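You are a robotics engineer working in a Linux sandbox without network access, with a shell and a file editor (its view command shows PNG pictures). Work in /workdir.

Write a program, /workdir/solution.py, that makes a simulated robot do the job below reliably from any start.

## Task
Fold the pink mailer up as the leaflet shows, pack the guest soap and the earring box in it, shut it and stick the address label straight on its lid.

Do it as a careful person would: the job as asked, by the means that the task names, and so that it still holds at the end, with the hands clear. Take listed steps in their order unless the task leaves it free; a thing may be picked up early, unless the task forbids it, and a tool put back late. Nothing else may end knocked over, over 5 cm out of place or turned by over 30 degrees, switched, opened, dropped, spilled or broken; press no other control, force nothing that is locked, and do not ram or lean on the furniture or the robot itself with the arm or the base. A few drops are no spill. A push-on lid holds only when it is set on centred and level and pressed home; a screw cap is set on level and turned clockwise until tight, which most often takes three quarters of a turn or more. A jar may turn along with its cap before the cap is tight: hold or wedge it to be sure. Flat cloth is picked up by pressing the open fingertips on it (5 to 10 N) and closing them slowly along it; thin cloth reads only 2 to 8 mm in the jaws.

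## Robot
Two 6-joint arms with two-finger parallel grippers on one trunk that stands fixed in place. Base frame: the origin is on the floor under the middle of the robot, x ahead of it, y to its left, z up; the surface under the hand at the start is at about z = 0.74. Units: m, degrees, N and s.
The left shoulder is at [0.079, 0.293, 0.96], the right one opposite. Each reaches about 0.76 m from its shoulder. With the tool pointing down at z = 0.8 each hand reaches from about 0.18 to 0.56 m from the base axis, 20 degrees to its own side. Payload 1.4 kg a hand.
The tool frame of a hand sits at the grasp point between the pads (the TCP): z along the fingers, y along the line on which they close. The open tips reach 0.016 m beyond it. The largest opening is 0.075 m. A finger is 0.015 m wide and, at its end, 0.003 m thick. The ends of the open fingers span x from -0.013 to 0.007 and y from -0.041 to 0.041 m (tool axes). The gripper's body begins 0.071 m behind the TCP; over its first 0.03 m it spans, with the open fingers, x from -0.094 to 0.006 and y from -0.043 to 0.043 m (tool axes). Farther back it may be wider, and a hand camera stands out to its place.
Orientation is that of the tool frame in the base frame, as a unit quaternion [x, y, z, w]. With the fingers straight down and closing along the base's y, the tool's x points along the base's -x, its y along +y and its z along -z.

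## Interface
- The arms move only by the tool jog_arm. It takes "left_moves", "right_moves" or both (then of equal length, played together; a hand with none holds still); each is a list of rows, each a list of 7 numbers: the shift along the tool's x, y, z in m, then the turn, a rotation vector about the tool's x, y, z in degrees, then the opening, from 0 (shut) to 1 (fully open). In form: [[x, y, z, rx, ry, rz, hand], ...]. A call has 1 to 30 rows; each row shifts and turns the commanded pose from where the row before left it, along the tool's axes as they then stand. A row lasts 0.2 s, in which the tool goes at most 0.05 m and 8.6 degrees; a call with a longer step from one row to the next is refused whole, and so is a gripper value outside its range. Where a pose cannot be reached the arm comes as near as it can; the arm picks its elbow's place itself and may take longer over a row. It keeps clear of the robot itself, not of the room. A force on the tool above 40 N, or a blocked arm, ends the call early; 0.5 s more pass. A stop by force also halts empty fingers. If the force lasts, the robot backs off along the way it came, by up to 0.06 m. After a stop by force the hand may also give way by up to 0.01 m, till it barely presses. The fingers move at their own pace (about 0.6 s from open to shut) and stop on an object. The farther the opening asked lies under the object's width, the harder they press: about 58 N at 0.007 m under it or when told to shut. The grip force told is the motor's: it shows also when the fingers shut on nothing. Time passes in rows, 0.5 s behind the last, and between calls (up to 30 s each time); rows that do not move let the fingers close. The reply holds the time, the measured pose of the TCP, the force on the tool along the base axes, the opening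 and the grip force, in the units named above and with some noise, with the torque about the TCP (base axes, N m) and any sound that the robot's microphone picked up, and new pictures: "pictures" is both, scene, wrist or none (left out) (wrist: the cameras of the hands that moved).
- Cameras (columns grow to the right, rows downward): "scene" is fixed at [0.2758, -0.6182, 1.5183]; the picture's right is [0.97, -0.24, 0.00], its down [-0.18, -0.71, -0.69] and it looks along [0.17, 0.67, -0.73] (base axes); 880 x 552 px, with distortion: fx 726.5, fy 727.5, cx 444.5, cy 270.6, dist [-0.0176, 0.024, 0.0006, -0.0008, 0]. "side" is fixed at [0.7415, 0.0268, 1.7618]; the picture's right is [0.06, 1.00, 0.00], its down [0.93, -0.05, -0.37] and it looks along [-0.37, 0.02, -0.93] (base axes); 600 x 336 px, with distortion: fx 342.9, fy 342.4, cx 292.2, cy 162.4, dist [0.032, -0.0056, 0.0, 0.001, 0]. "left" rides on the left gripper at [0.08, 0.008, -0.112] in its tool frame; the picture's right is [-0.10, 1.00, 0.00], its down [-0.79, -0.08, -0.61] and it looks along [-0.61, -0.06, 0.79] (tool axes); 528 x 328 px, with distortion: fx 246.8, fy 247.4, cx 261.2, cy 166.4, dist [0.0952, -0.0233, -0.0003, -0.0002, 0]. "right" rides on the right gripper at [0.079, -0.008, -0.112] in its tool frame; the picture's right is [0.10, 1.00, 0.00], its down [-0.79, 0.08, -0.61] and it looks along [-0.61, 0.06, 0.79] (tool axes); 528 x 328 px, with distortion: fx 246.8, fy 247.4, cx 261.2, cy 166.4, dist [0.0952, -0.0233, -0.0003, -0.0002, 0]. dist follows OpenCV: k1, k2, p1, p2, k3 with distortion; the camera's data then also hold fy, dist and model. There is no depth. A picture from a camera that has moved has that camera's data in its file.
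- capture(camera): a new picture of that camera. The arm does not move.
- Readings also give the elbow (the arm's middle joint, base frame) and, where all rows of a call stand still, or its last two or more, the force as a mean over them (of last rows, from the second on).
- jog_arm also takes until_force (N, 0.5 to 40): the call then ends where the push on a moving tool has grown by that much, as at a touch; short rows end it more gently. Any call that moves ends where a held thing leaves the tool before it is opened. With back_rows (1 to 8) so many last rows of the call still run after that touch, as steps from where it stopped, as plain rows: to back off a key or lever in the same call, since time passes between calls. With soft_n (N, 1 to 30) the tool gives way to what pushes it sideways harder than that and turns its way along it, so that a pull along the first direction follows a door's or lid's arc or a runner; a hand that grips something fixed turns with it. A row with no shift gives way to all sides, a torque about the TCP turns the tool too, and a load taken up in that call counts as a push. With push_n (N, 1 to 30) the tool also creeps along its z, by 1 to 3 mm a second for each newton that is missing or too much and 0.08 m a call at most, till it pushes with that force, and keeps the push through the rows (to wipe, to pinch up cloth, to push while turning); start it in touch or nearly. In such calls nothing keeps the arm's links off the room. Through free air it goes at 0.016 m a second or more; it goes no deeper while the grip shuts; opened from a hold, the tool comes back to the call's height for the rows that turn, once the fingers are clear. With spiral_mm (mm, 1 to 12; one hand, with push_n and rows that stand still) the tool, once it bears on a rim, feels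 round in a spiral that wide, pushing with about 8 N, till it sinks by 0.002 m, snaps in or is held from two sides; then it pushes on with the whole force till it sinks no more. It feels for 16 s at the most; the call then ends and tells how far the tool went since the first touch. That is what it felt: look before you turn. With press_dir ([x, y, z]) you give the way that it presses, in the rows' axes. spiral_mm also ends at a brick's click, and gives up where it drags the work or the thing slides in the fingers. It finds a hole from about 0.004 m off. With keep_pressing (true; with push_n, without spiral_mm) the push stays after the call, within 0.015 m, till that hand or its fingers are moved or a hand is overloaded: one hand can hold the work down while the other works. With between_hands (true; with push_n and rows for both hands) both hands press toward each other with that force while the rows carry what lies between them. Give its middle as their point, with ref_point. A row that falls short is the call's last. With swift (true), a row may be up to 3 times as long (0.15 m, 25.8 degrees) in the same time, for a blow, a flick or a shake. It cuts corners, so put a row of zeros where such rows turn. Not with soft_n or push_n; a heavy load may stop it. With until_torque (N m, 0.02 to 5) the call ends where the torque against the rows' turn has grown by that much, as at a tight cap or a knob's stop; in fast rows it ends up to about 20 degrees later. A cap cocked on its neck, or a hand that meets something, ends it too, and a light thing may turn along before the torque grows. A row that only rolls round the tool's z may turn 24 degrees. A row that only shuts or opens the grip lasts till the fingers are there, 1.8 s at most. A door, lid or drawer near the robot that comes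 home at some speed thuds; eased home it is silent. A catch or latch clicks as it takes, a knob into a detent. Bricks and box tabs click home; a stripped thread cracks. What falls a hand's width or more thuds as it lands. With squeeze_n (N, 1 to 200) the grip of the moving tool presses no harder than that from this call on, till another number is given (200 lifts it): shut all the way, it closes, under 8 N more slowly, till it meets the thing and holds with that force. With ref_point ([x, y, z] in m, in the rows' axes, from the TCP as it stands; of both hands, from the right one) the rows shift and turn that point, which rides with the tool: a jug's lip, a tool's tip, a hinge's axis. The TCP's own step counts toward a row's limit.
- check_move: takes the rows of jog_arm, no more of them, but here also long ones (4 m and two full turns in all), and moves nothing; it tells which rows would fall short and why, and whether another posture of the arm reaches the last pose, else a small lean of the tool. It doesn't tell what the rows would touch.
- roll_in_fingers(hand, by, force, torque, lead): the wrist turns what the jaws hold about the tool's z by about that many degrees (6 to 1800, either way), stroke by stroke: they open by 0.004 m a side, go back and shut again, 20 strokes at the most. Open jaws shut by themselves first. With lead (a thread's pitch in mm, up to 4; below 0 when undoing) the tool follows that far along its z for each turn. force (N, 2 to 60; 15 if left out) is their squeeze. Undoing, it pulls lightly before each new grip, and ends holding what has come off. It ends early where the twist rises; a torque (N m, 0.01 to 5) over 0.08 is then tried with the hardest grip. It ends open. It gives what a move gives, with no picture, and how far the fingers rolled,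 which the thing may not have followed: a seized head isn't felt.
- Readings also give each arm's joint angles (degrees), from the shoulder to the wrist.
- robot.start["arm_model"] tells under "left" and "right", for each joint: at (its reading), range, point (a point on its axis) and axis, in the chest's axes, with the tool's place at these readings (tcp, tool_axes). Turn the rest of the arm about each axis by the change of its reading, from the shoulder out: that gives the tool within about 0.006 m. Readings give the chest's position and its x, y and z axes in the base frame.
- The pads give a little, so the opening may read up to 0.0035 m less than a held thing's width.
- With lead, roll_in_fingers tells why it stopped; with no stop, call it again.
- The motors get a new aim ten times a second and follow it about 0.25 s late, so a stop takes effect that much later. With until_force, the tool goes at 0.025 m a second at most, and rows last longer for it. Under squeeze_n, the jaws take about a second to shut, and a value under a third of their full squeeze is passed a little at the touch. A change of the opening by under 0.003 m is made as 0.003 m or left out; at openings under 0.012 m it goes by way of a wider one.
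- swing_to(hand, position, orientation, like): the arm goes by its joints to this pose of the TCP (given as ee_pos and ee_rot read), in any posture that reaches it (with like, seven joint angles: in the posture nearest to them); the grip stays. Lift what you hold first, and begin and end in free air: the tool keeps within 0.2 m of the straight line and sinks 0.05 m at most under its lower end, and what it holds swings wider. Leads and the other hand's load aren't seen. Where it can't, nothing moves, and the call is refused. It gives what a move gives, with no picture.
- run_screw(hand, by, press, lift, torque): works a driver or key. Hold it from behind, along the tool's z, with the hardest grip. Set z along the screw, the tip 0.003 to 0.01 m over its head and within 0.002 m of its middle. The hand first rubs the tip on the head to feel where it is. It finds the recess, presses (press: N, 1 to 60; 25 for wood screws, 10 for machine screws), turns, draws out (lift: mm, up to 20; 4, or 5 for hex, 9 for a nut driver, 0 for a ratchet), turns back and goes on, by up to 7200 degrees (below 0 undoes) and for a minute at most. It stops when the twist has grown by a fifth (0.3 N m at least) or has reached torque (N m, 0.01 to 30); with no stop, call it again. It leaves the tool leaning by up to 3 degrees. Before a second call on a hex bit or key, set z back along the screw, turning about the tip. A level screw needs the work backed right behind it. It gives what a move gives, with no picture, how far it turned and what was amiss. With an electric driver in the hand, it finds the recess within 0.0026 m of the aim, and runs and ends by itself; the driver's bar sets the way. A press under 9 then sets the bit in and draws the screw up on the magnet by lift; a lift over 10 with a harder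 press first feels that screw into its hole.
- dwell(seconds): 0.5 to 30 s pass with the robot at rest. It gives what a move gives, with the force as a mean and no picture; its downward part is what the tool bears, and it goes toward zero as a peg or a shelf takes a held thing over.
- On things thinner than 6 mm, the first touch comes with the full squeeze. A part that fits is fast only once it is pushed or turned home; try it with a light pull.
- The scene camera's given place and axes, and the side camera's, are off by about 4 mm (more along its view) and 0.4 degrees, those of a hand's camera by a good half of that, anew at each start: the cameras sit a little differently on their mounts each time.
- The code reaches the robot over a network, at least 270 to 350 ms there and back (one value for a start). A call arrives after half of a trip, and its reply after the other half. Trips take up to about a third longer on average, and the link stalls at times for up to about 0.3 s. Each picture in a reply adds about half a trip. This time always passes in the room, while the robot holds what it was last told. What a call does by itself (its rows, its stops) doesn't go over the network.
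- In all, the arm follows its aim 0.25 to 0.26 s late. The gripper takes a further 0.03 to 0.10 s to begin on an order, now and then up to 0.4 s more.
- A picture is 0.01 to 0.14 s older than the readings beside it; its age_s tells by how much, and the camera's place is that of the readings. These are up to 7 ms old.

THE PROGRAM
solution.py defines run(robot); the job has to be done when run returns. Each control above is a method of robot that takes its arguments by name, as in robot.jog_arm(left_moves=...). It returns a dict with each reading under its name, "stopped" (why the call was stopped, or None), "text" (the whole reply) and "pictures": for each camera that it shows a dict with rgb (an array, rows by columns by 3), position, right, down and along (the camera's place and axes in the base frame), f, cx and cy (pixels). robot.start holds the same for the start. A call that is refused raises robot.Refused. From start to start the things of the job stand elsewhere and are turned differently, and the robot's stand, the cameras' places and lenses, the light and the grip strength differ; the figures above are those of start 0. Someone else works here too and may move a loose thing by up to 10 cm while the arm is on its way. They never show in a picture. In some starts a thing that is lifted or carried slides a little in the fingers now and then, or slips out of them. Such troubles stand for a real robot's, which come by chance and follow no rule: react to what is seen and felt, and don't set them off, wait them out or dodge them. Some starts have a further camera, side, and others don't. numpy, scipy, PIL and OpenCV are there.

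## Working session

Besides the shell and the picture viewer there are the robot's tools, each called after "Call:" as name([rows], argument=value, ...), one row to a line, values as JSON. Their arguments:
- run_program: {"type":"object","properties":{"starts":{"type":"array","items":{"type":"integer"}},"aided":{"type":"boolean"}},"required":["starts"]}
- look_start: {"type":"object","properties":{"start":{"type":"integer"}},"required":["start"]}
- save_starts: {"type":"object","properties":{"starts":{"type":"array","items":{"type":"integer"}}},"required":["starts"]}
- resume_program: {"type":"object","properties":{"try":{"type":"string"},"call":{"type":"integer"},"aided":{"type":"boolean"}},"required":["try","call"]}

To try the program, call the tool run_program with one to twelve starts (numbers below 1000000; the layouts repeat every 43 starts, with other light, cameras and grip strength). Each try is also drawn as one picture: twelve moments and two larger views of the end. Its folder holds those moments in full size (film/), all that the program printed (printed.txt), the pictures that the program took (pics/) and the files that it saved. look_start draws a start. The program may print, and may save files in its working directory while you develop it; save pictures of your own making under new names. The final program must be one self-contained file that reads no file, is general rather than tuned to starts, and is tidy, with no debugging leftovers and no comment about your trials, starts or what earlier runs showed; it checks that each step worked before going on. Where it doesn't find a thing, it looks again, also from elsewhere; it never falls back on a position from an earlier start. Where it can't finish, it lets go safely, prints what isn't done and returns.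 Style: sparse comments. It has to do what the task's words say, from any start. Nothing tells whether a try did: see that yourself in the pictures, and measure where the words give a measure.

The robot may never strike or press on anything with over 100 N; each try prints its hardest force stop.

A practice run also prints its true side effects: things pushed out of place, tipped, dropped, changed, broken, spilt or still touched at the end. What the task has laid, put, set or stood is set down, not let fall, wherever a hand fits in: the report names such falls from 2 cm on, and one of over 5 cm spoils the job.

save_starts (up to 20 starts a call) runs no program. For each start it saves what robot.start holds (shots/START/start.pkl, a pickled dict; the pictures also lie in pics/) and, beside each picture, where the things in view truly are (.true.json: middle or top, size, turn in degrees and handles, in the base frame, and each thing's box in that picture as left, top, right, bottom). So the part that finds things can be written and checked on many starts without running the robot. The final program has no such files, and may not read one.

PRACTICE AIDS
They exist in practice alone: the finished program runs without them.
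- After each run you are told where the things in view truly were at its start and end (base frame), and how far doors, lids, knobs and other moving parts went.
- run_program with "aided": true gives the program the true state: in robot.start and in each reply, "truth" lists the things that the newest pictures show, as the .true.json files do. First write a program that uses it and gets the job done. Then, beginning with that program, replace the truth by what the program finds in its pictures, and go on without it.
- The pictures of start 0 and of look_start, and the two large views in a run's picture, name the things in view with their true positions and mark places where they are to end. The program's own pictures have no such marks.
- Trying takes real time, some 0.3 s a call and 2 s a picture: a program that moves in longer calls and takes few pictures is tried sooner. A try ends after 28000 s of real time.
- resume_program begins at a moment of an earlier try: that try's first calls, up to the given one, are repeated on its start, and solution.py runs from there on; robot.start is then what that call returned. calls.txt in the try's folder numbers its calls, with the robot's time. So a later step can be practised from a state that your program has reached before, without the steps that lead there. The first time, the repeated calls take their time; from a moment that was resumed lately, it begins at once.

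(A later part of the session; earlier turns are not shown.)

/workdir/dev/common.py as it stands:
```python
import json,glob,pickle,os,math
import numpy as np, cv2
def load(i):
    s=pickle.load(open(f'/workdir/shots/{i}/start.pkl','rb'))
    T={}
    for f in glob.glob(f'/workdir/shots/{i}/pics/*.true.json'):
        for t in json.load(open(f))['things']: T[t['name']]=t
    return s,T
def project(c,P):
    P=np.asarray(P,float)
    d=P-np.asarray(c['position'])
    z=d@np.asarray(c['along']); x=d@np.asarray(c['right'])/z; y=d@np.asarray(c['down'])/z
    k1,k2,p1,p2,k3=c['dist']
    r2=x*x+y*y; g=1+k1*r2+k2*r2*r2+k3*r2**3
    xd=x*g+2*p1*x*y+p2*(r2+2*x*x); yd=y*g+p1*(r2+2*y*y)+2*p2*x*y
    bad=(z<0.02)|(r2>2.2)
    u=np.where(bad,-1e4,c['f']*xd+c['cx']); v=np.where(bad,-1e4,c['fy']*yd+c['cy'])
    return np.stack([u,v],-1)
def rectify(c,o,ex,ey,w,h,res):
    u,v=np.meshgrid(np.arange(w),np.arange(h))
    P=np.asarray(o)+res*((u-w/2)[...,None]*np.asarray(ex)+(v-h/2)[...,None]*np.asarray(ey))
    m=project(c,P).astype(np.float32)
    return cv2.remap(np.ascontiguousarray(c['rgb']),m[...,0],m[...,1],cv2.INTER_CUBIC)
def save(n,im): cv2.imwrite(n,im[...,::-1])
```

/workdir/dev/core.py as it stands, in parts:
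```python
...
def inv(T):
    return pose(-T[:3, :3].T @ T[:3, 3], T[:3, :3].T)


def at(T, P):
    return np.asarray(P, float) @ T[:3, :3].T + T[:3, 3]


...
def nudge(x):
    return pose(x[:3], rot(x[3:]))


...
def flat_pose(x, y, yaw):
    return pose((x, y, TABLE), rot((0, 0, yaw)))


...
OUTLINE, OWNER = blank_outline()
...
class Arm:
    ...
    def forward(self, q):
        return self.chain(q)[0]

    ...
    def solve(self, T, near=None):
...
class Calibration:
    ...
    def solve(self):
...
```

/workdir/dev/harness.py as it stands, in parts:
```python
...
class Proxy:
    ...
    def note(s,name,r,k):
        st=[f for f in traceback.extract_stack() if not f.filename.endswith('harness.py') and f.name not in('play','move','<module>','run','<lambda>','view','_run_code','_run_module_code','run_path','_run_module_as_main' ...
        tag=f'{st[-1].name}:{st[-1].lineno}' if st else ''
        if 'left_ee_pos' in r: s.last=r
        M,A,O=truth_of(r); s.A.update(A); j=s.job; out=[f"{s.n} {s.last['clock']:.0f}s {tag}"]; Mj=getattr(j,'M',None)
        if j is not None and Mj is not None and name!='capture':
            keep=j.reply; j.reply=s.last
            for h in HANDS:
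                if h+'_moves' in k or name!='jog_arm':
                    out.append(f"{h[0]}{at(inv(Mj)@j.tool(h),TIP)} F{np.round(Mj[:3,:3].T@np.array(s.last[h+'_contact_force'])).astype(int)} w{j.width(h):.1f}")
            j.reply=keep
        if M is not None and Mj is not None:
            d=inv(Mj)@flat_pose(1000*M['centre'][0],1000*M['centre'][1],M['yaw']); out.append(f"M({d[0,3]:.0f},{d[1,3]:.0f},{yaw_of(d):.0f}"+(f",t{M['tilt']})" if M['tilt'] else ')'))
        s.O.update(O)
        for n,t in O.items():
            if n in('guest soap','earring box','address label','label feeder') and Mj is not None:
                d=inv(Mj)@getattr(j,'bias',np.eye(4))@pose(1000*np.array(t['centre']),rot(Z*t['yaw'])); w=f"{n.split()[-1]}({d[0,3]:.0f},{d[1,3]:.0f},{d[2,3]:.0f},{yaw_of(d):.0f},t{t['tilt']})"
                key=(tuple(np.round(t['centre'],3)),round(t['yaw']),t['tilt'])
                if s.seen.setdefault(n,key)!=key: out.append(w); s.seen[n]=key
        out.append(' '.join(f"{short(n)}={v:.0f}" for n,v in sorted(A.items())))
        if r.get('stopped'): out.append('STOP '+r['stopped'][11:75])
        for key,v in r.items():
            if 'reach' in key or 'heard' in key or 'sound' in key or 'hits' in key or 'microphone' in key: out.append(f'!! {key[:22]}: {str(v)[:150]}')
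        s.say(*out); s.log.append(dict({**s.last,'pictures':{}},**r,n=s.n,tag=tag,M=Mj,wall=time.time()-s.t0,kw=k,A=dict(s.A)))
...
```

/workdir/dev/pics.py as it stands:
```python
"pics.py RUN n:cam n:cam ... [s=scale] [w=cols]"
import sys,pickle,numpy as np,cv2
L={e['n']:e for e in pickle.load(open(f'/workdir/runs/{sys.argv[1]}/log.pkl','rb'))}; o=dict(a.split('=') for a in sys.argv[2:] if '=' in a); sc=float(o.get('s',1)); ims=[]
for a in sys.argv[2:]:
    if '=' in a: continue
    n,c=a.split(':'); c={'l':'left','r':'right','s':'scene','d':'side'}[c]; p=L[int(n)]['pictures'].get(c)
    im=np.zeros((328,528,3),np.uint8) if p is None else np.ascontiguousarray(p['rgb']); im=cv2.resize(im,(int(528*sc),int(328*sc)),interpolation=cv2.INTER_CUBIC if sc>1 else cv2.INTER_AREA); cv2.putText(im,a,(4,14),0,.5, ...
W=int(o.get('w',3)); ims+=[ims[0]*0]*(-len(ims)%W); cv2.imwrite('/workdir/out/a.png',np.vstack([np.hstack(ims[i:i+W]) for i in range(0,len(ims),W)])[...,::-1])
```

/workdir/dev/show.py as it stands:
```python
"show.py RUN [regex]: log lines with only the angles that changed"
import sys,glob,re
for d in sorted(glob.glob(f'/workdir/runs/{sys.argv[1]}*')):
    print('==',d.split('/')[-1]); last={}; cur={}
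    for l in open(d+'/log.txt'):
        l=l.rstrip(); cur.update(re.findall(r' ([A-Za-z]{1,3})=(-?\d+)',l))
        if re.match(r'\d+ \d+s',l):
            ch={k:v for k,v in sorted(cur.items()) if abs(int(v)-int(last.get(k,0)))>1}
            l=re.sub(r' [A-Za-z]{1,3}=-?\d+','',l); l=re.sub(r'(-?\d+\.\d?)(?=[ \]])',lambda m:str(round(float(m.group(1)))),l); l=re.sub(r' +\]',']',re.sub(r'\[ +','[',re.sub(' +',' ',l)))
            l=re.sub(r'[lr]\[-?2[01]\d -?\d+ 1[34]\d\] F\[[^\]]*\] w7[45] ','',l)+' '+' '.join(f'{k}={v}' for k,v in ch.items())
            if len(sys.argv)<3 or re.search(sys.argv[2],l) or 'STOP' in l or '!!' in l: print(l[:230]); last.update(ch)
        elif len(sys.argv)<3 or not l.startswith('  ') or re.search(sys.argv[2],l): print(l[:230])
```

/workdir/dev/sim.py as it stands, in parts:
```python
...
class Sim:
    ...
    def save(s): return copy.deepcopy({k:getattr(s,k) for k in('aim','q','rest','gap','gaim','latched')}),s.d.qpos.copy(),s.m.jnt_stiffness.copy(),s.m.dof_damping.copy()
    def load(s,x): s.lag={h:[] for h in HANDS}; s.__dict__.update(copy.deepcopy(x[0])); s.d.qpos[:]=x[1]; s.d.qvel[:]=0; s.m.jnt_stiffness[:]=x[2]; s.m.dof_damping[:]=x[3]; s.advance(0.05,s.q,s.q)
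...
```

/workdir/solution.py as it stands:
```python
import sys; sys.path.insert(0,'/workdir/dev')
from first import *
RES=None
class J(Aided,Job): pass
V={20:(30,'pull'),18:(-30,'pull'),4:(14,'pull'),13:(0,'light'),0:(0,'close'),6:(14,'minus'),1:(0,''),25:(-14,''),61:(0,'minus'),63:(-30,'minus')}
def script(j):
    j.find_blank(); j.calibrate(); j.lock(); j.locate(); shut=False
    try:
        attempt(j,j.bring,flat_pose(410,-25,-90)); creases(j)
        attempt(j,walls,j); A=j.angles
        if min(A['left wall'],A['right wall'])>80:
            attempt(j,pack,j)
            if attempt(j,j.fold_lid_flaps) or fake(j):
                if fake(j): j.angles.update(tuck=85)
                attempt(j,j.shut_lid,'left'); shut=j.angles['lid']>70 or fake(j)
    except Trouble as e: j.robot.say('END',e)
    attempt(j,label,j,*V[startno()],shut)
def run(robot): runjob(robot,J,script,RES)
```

```bash
cd /workdir; grep -n "def " dev/job_ctx9.py | sed -n 20,45p; sed -n '/def catch/,/def let_up/p;/def fold_front(/,/def lift_side/p' dev/job_ctx9.py; for r in 025_start18 025_start20 025_start4 025_start13; do python3 dev/show.py $r 'fold_front:|catch|tip_front' | grep -B2 -A7 -m1 -E ' B=[0-9]{2}' | sed -E 's/^([0-9]+) [0-9]+s /\1 /' | cut -c1-140; done
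```

```text
103:    def find_blank(self):
113:    def sight(self, hand, rough=False):
128:    def calibrate(self):
144:    def locate(self):
147:    def run(self, *strokes, **options):
154:    def here(self, hand):
161:    def pin(self, hand, p, force=9, height=90, lean=25, tilt=8, heading=0, above=14):
169:    def aside(self, hand, height=100):
174:    def clear(self):
182:    def stance(self, hand, crease, body, lean, *keys):
190:    def catch(self, hand, crease, R, pin, push=6):
202:    def brace(self, pin, stroke, share=0.6):
207:    def carry(self, stroke, pin, crease, R, keys):
214:    def let_up(self, stroke, pin, crease):
221:    def fold_back_ear(self, hand, thrust=10):
242:    def fold_front(self, hand, thrust=11):
272:    def lift_side(self, hand, thrust=6):
287:    def fold_front_ear(self, hand):
304:    def take_back_ear(self, hand, angle, spot, lean):
313:    def turn_back(self, stroke, by):
318:    def raise_back(self, hand):
331:    def roll_side(self, hand):
347:    def let_go(self, stroke, gap=30):
351:    def slide(self, way, force=7):
381:    def bring(self, goal):
    def catch(self, hand, crease, R, pin, push=6):
        """Sets one fingertip on the table and lets it slide up against a flat flap's cut edge."""
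        length = crease.length
        stroke = Stroke(self, hand, crease.tilted(R, 4), -crease.inward, OPEN)
        stroke.arrive(crease.point(-length - 6, 10), 70).to(crease.point(-length - 6, -2), force=-7 * Z, step=5)
        self.run(stroke.wait(1))
        stroke.touched(0)
        stroke.to(crease.point(-length, 0), force=push * crease.inward - 7 * Z, rows=2)
        stroke.to(force=push * crease.inward - Z, rows=5)
        self.brace(pin, stroke)
        return stroke

    def brace(self, pin, stroke, share=0.6):
        """Lets the pinning hand lean against the stroke's push, row by row."""
        for force in stroke.forces[len(pin.path):]:
            pin.to(force=pin.force * Z - share * force * (1, 1, 0), rows=1, step=200)

    def carry(self, stroke, pin, crease, R, keys):
        """Takes a flap through the keys: angle, radius less its length, tilt, opening, thrust along it, push across it."""
        for angle, short, tilt, gap, thrust, push in keys:
            force = push * crease.along(angle + 90) - thrust * crease.along(angle)
            stroke.to(crease.arc(angle, crease.length - short) - Z, crease.tilted(R, tilt), gap, force, step=18)
        self.brace(pin, stroke)

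    def let_up(self, stroke, pin, crease):
    def fold_front(self, hand, thrust=11):
        s = SIDE[hand]
        whole, R = Crease((s * 55, 51.5), Y, 163.5), upright(-s * X, 10)
        pin = self.pin(OTHER[hand], (-s * 5, 76), 20, lean=32, tilt=-10, heading=60)
        self.run(pin, self.aside(hand), pictures="wrist")
        self.locate()
        pin.stay()
        stroke = self.catch(hand, whole, R, pin)
        self.carry(stroke, pin, whole, R, [(angle, 0, 4, OPEN, share * thrust, 1) for angle, share in
                                           ((3, 0.8), (8, 1), (14, 1), (21, 0.9), (28, 0.7), (35, 0.6))])
        self.run(stroke, pin, pictures="wrist")
        stroke.to(whole.arc(30, 166), step=20).to(whole.arc(20, 176), step=20)
        crease, R = Crease((s * 32, -51.5), Y, 60.5), upright(-s * X, 28)
        stroke.to(crease.point(-72, 10), crease.tilted(R, 22), 45, step=15).to(crease.point(-44, 10))
        self.brace(pin, stroke)
        self.run(stroke, pin, pictures="wrist")
        pin = self.pin(OTHER[hand], (-s * 12, 21), 22, 35, lean=35, tilt=-6, heading=45, above=24)
        self.run(pin, pictures="wrist")
        pin.stay()
        push = 3
        for angle in (35, 55, 72, 90, 108, 126, 144, 160, 172):
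            self.carry(stroke, pin, crease, R, [(angle, 10, 21, max(25, 52 - angle / 3), 0, push)])
            self.run(stroke, pin, pictures="wrist" if angle in (90, 172) else "none")
            self.locate()
            pin.stay()
            push = np.clip(push + 0.5 + 0.3 * (stroke.p - stroke.reached()) @ crease.along(angle + 90), 2, 22)
            self.robot.say("   lag", stroke.p - stroke.reached(), "push", round(push, 1))
        self.run(stroke.to(force=-Z * (push + 10), rows=2))
        self.let_up(stroke, pin, crease)

    def lift_side(self, hand, thrust=6):
33 fold_front:239 r[10 78 -2] F[-2 4 17] w0 M(-13,-1,2) 
34 catch:188 l[-51 -83 5] F[0 -1 19] w75 M(-12,-0,2) 
35 fold_front:245 l[-53 -42 96] F[-1 -8 0] w75 r[12 79 -2] F[-3 6 16] w0 M(-12,9,2,t30) B=30 F=7 LW=2 RW=2
36 fold_front:250 l[-29 -81 19] F[-3 -6 1] w45 r[13 81 -2] F[0 -3 15] w0 M(-12,2,2,t7) B=7 F=0
37 fold_front:252 r[13 24 0] F[-1 1 19] w0 M(-11,4,1) F=10
38 fold_front:257 l[-24 -69 42] F[1 0 -2] w42 r[15 24 0] F[-3 1 15] w0 M(-10,4,1) F=0
39 fold_front:257 l[-26 -53 56] F[-1 -1 -3] w34 r[14 20 0] F[-2 0 16] w0 M(-12,-0,2) 
40 fold_front:257 l[-27 -46 61] F[0 0 -2] w28 r[14 20 0] F[-4 -2 15] w0 M(-12,-0,2) 
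41 fold_front:257 l[-27 -32 64] F[-3 -3 1] w25 r[14 20 0] F[-5 -2 15] w0 M(-12,-0,2) 
42 fold_front:257 l[-28 -18 61] F[-3 -3 2] w25 r[14 20 0] F[-4 -2 15] w0 M(-12,-0,2) 
36 fold_front:239 r[10 78 1] F[2 -3 21] w0 M(-1,-6,0) RI=7 RT=14
37 catch:188 l[-52 -86 4] F[-2 -4 13] w75 M(-0,-5,-1) 
38 fold_front:245 l[-53 -44 95] F[-1 -6 -1] w75 r[12 77 1] F[0 5 19] w0 M(-0,2,-2,t30) B=30 F=8 LW=4 RW=4
39 fold_front:250 l[-29 -85 19] F[-3 -5 2] w45 r[12 79 1] F[0 -3 18] w0 M(-0,-5,-2,t7) B=7 F=0 RW=1
40 fold_front:252 r[13 21 3] F[2 -2 17] w0 M(1,-2,-2) F=10
41 fold_front:257 l[-23 -71 43] F[1 -1 -3] w42 r[15 21 2] F[-1 3 20] w0 M(2,-2,-2) F=0
42 fold_front:257 l[-24 -57 56] F[1 0 -3] w34 r[14 18 2] F[-2 3 20] w0 M(-0,-5,-1) 
43 fold_front:257 l[-25 -48 61] F[-2 -3 0] w28 r[14 19 2] F[-2 -2 20] w0 M(-0,-5,-1) 
44 fold_front:257 l[-25 -34 63] F[-1 -3 1] w25 r[14 19 2] F[-1 -1 21] w0 M(-0,-5,-1) 
45 fold_front:257 l[-26 -18 61] F[-2 -4 1] w25 r[14 19 2] F[-2 -1 20] w0 M(-0,-5,-1) 
33 fold_front:239 r[5 89 4] F[2 1 24] w0 M(6,-18,-2) 
34 catch:188 l[-52 -84 5] F[1 -2 17] w75 M(6,-18,-2) 
35 fold_front:245 l[-56 -45 97] F[-1 -6 -2] w75 r[0 103 6] F[2 4 25] w0 M(6,-10,-3,t30) B=30 F=7 LW=4 RW=4
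36 fold_front:250 l[-30 -83 20] F[-3 -5 2] w45 r[0 104 4] F[-1 4 22] w0 M(5,-17,-3,t8) B=8 F=0 LW=2 RW=2
37 fold_front:252 r[-7 12 48] F[5 -2 9] w0 M(17,-31,-21) STOP row 14 (right hand): the force on the tool passed its limit at 6 LW=0
TROUBLE fold_front ('left',) stopped in row 14 (right hand): the force on the tool passed its limit at 62 N (the readings are from after the
43 fold_front:239 r[4 91 3] F[2 6 25] w0 M(13,-27,-21,t8) LW=2
44 catch:188 l[-53 -86 4] F[-1 -3 16] w74 M(12,-15,-2,t1) B=1
45 fold_front:245 l[-53 -42 98] F[-4 -9 2] w75 r[-30 89 4] F[6 4 24] w0 M(12,-7,-2,t33) B=33 F=6 LW=4
46 fold_front:250 l[-28 -82 21] F[-1 -4 2] w45 r[-30 91 4] F[3 2 23] w0 M(12,-15,-2,t9) B=8 F=0 LW=2
```

```bash
cd /workdir; cat > /tmp/rows.py <<'E'
import sys; sys.path.insert(0,'/workdir/dev')
from harness import *
def rows(run,n,h,tip=(-1,0,16)):
    L={e['n']:e for e in pickle.load(open(f'/workdir/runs/{run}/log.pkl','rb'))}; S=pickle.loads(pickle.load(open(f'/workdir/runs/{run}/states.pkl','rb'))[n-1])
    T=S['aim'][h]; arm=S['arms'][h]; q=None; M=S['M']; out=[]
    for r in [[0]*6+[L[n]['kw'][h+'_moves'][0][6]]]+L[n]['kw'][h+'_moves']:
        T=T@nudge(np.array(r[:6])*[1000,1000,1000,1,1,1]); q=arm.solve(T,q); C=inv(M)@arm.forward(q+arm.error)
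        out.append('%.0f,%.0f,%.0f'%tuple(at(C,tip))+'/%.0f'%np.degrees(np.arctan2(C[1,2],-C[2,2])))
    print(run,n,h,' '.join(out))
if __name__=='__main__':
    for run,n in (('025_start18',35),('041_start18',47),('041_start18',55),('025_start20',38),('041_start20',43)):
        rows(run,n,'left',(-1,-37.5,16)); rows(run,n,'left',(-1,37.5,16)) if 0 else None; rows(run,n,'right')
E
python3 /tmp/rows.py; python3 dev/pics.py 041_start18 45:l 47:l 47:r 55:l 55:r 44:s
```

```text
025_start18 35 left -51,-118,-4/4 -49,-103,-1/7 -47,-88,1/9 -47,-88,2/9 -46,-88,2/9 -46,-88,3/9 -46,-88,3/9 -46,-88,4/9 -43,-76,15/12 -42,-66,30/14 -43,-64,46/14 -44,-63,55/13 -44,-63,64/13 -45,-64,72/11 -46,-64,81/10 -46,-61,89/10 -47,-59,97/9 -47,-59,97/9
025_start18 35 right 27,89,-23/-6 34,81,-23/-8 34,74,-22/-9 34,74,-22/-9 34,74,-22/-9 34,74,-22/-9 34,74,-22/-9 34,74,-22/-9 34,67,-21/-11 34,62,-20/-12 34,63,-20/-12 34,64,-21/-12 34,66,-21/-11 34,68,-21/-11 34,71,-21/-10 34,72,-22/-10 34,74,-22/-9 34,74,-22/-9
041_start18 47 left -47,-118,-4/4 -45,-104,-2/7 -43,-89,1/9 -42,-89,2/9 -42,-89,2/9 -42,-89,3/9 -41,-89,3/9 -41,-89,4/9 -39,-78,15/12 -38,-69,30/14 -39,-66,46/13 -39,-66,55/13 -40,-67,63/12 -41,-67,72/12 -42,-68,81/12 -42,-66,91/13 -43,-65,101/14 -44,-59,111/16 -44,-53,120/18 -44,-53,120/18
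041_start18 47 right 41,81,-15/-3 46,72,-15/-5 47,65,-14/-7 47,65,-14/-7 47,65,-14/-7 47,65,-14/-7 47,65,-14/-7 47,65,-14/-7 47,57,-14/-8 47,51,-14/-9 47,52,-14/-9 47,54,-14/-9 47,57,-14/-8 47,59,-14/-8 47,62,-14/-7 47,65,-14/-6 47,68,-15/-6 47,70,-15/-5 46,71,-15/-5 46,71,-15/-5
041_start18 55 left -47,-118,-4/4 -45,-104,-2/7 -43,-89,1/9 -42,-89,2/9 -42,-89,2/9 -42,-89,3/9 -41,-89,3/9 -41,-89,4/9 -39,-78,15/12 -38,-68,30/14 -39,-66,46/13 -39,-66,55/13 -40,-66,64/12 -41,-67,72/12 -42,-67,81/12 -42,-66,91/13 -43,-64,101/14 -44,-59,111/16 -44,-53,120/18 -44,-53,120/18
041_start18 55 right 41,81,-15/-3 46,72,-15/-5 46,64,-14/-6 46,64,-14/-6 46,64,-14/-6 46,64,-14/-6 46,64,-14/-6 46,64,-14/-6 46,57,-14/-8 46,51,-13/-9 46,51,-13/-9 46,54,-14/-9 46,56,-14/-8 46,59,-14/-8 46,62,-14/-7 46,65,-14/-6 46,68,-14/-6 46,69,-15/-5 46,71,-15/-5 46,71,-15/-5
025_start20 38 left -48,37,105/8 -72,24,112/8 -96,9,119/9 -119,-6,125/8 -140,-23,131/8 -161,-40,136/8 -181,-59,140/7 -181,-59,140/7
025_start20 38 right 104,77,110/3 120,60,119/4 137,42,126/5 154,23,132/5 171,2,137/6 188,-19,140/7 205,-41,140/7 205,-41,140/7
041_start20 43 left -47,-118,-4/4 -44,-104,-3/7 -42,-89,-1/9 -42,-89,-0/9 -41,-89,0/9 -41,-88,1/9 -41,-88,1/9 -41,-88,2/9 -38,-77,13/12 -37,-67,28/14 -38,-64,44/14 -39,-65,53/13 -40,-66,62/12 -40,-66,70/12 -41,-67,79/12 -42,-66,89/13 -43,-64,99/14 -43,-59,109/16 -44,-53,118/18 -44,-53,118/18
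041_start20 43 right 42,80,-17/-3 45,70,-17/-5 46,62,-16/-7 46,62,-16/-7 46,62,-16/-7 46,62,-16/-7 46,62,-16/-7 46,62,-16/-7 46,55,-16/-8 46,50,-16/-9 46,50,-16/-9 46,52,-16/-9 46,55,-16/-8 46,57,-16/-8 46,60,-16/-7 46,63,-16/-6 45,66,-17/-6 45,68,-17/-5 45,69,-17/-5 45,69,-17/-5
```

View /workdir/out/a.png

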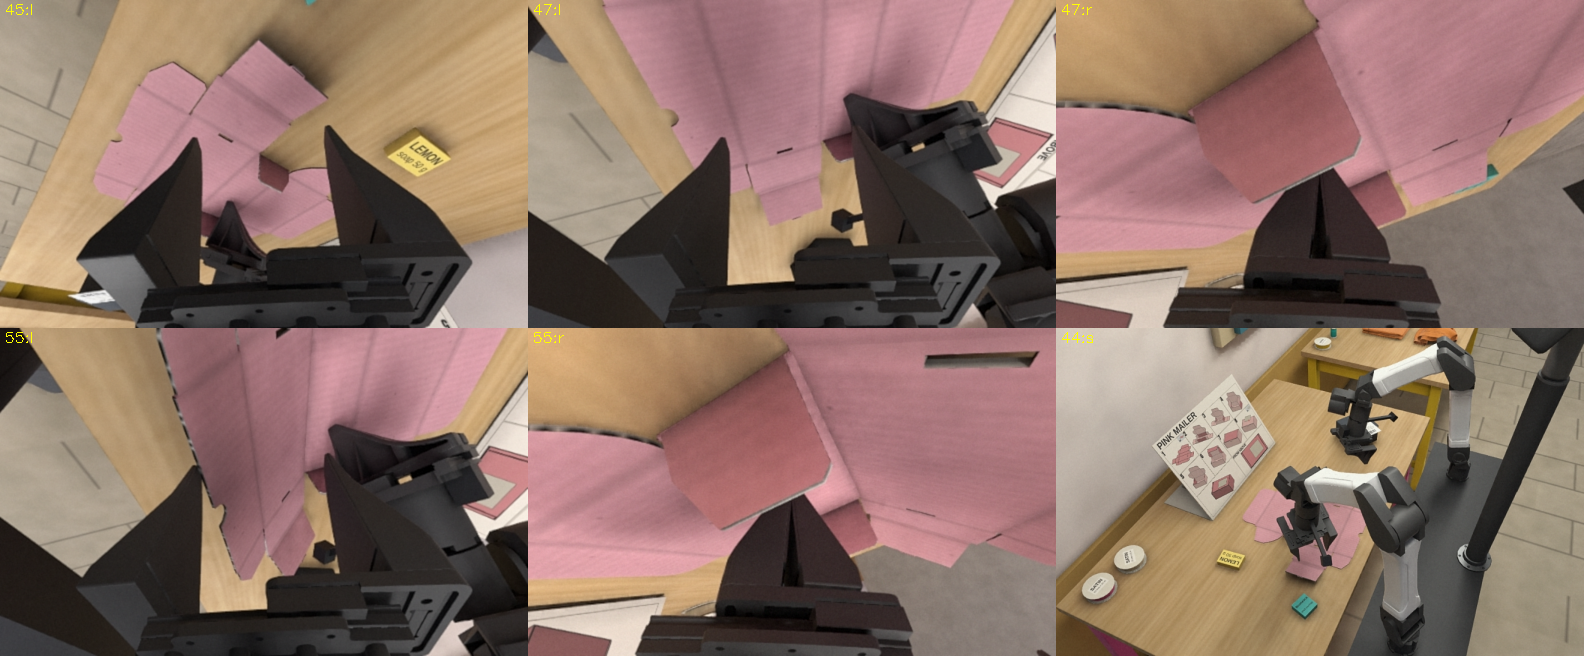

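```bash
cd /workdir; cat > /tmp/top.py <<'E'
import sys; sys.path.insert(0,'/workdir/dev')
from harness import *
ims=[]; res=4.0; W,H=320,200
px=lambda P:np.round(np.stack([W/2-P[...,1]/res,H/2-(P[...,0]-530)/res],-1)).astype(np.int32)
for n in eval(sys.argv[1]):
    s,T=common.load(n); c=s['pictures']['scene']
    im=common.rectify(c,(.53,0,.74),(0,-1,0),(-1,0,0),W,H,res/1000).copy()
    M=flat_pose(410,-25,-90)
    for P in OUTLINE[::2,0]: cv2.circle(im,tuple(map(int,px(at(M,P)))),0,(0,0,255))
    t=T.get('address label')
    for m in (n+43,n+86):
        if t is None and os.path.exists(f'shots/{m}'): t=common.load(m)[1].get('address label')
    if t:
        L=flat_pose(1000*t['centre'][0],1000*t['centre'][1],t['yaw']); cv2.polylines(im,[px(at(L,[(-60,-10,0),(60,-10,0),(60,109,0),(-60,109,0)]))],True,(0,255,0))
    cv2.putText(im,str(n),(3,14),0,.5,(255,255,0),2); ims.append(im)
ims+=[ims[0]*0]*(-len(ims)%5); common.save('out/a.png',np.vstack([np.hstack(ims[i:i+5]) for i in range(0,len(ims),5)]))
E
python3 /tmp/top.py 'range(25)'; cp out/a.png out/b.png; python3 /tmp/top.py 'range(25,43)'
```

```text
(no output)
```

View /workdir/out/b.png

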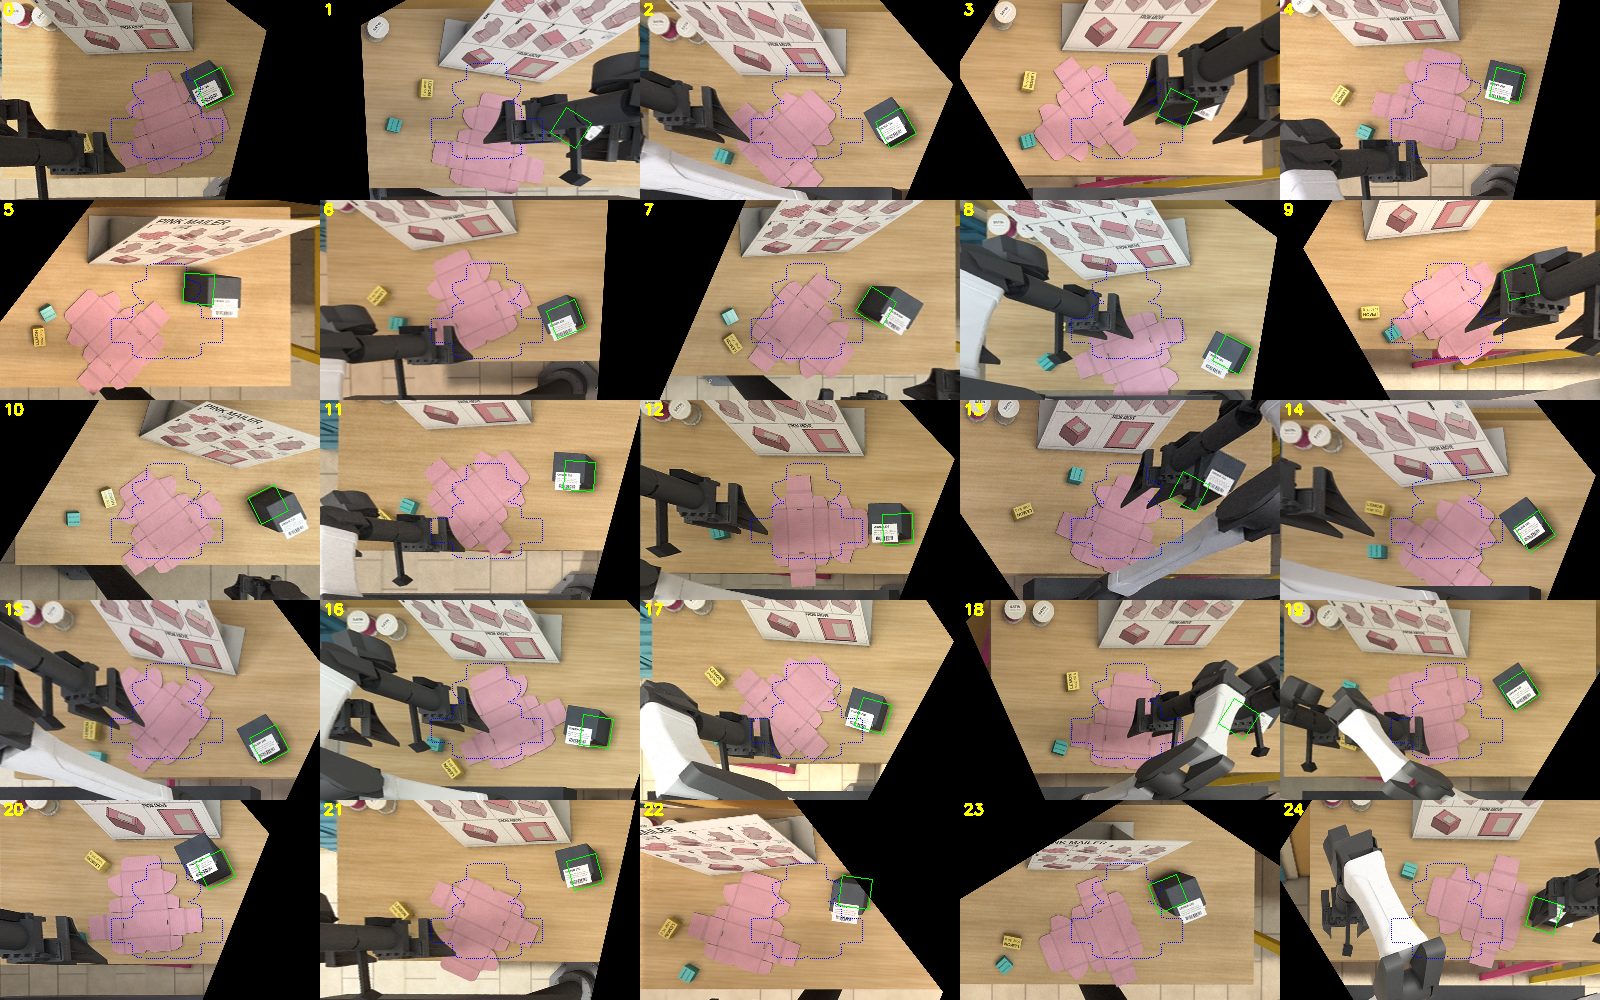

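View /workdir/out/a.png

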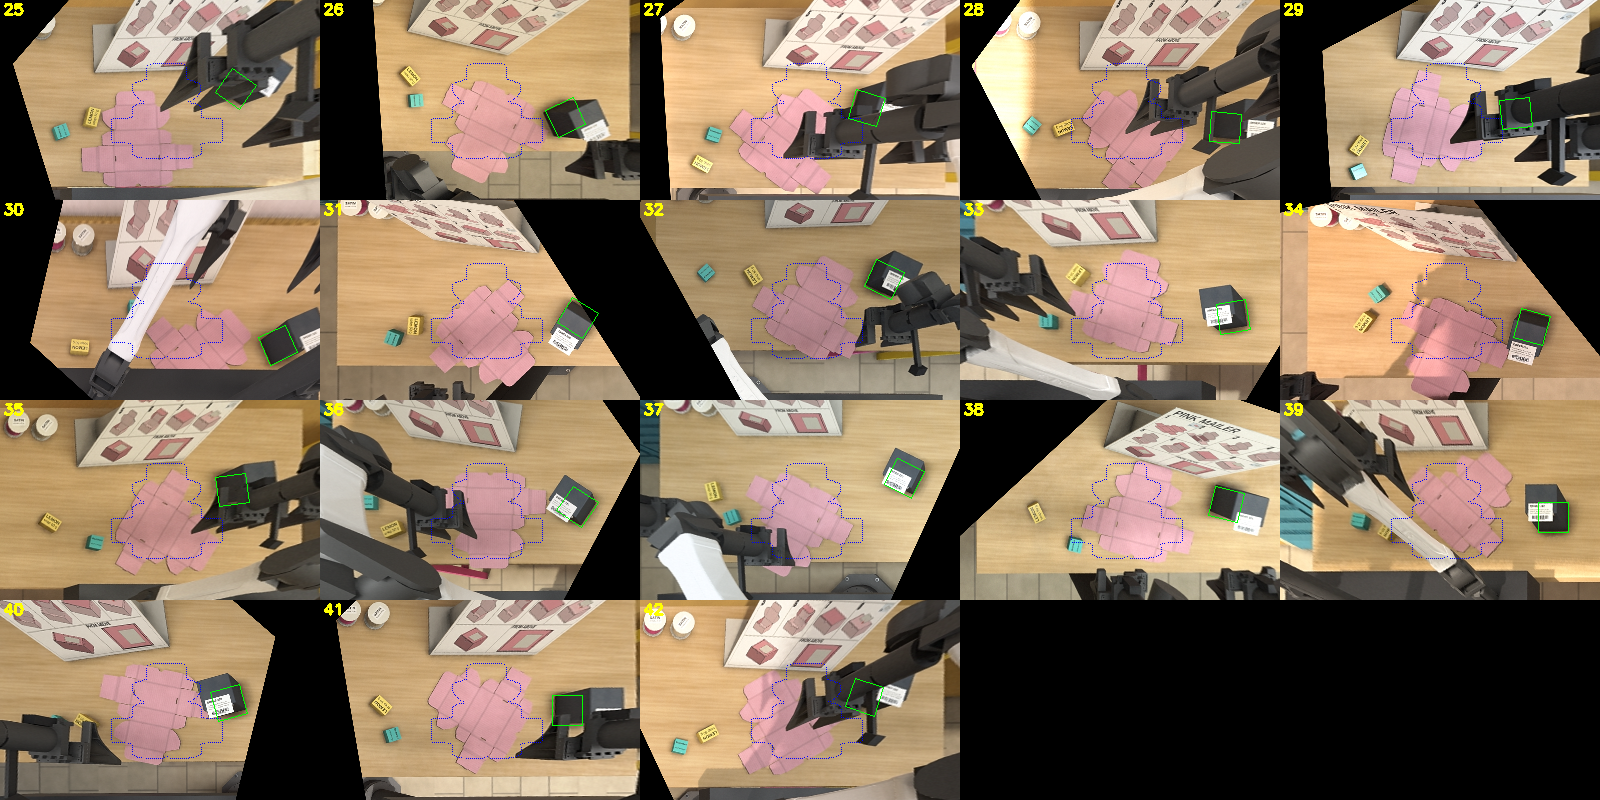

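```bash
cd /workdir; ls; wc -l dev/*.py solution.py
```

```text
dev
out
pics
runs
shots
solution.py
start0
    24 dev/common.py
   605 dev/core.py
     5 dev/dry.py
    96 dev/exp.py
    92 dev/first.py
    29 dev/fric.py
    26 dev/geom.py
   130 dev/harness.py
   564 dev/job.py
   392 dev/job_ctx9.py
   155 dev/job_old.py
    24 dev/kfit.py
    24 dev/kin.py
    74 dev/lib.py
    18 dev/local.py
    59 dev/outl.py
     8 dev/pics.py
    16 dev/replay.py
    20 dev/sheet.py
    12 dev/show.py
   143 dev/sim.py
    22 dev/stiff.py
    15 dev/summ.py
    26 dev/t_fing.py
    15 dev/t_fing2.py
    35 dev/wfit.py
    18 solution.py
  2647 total
```

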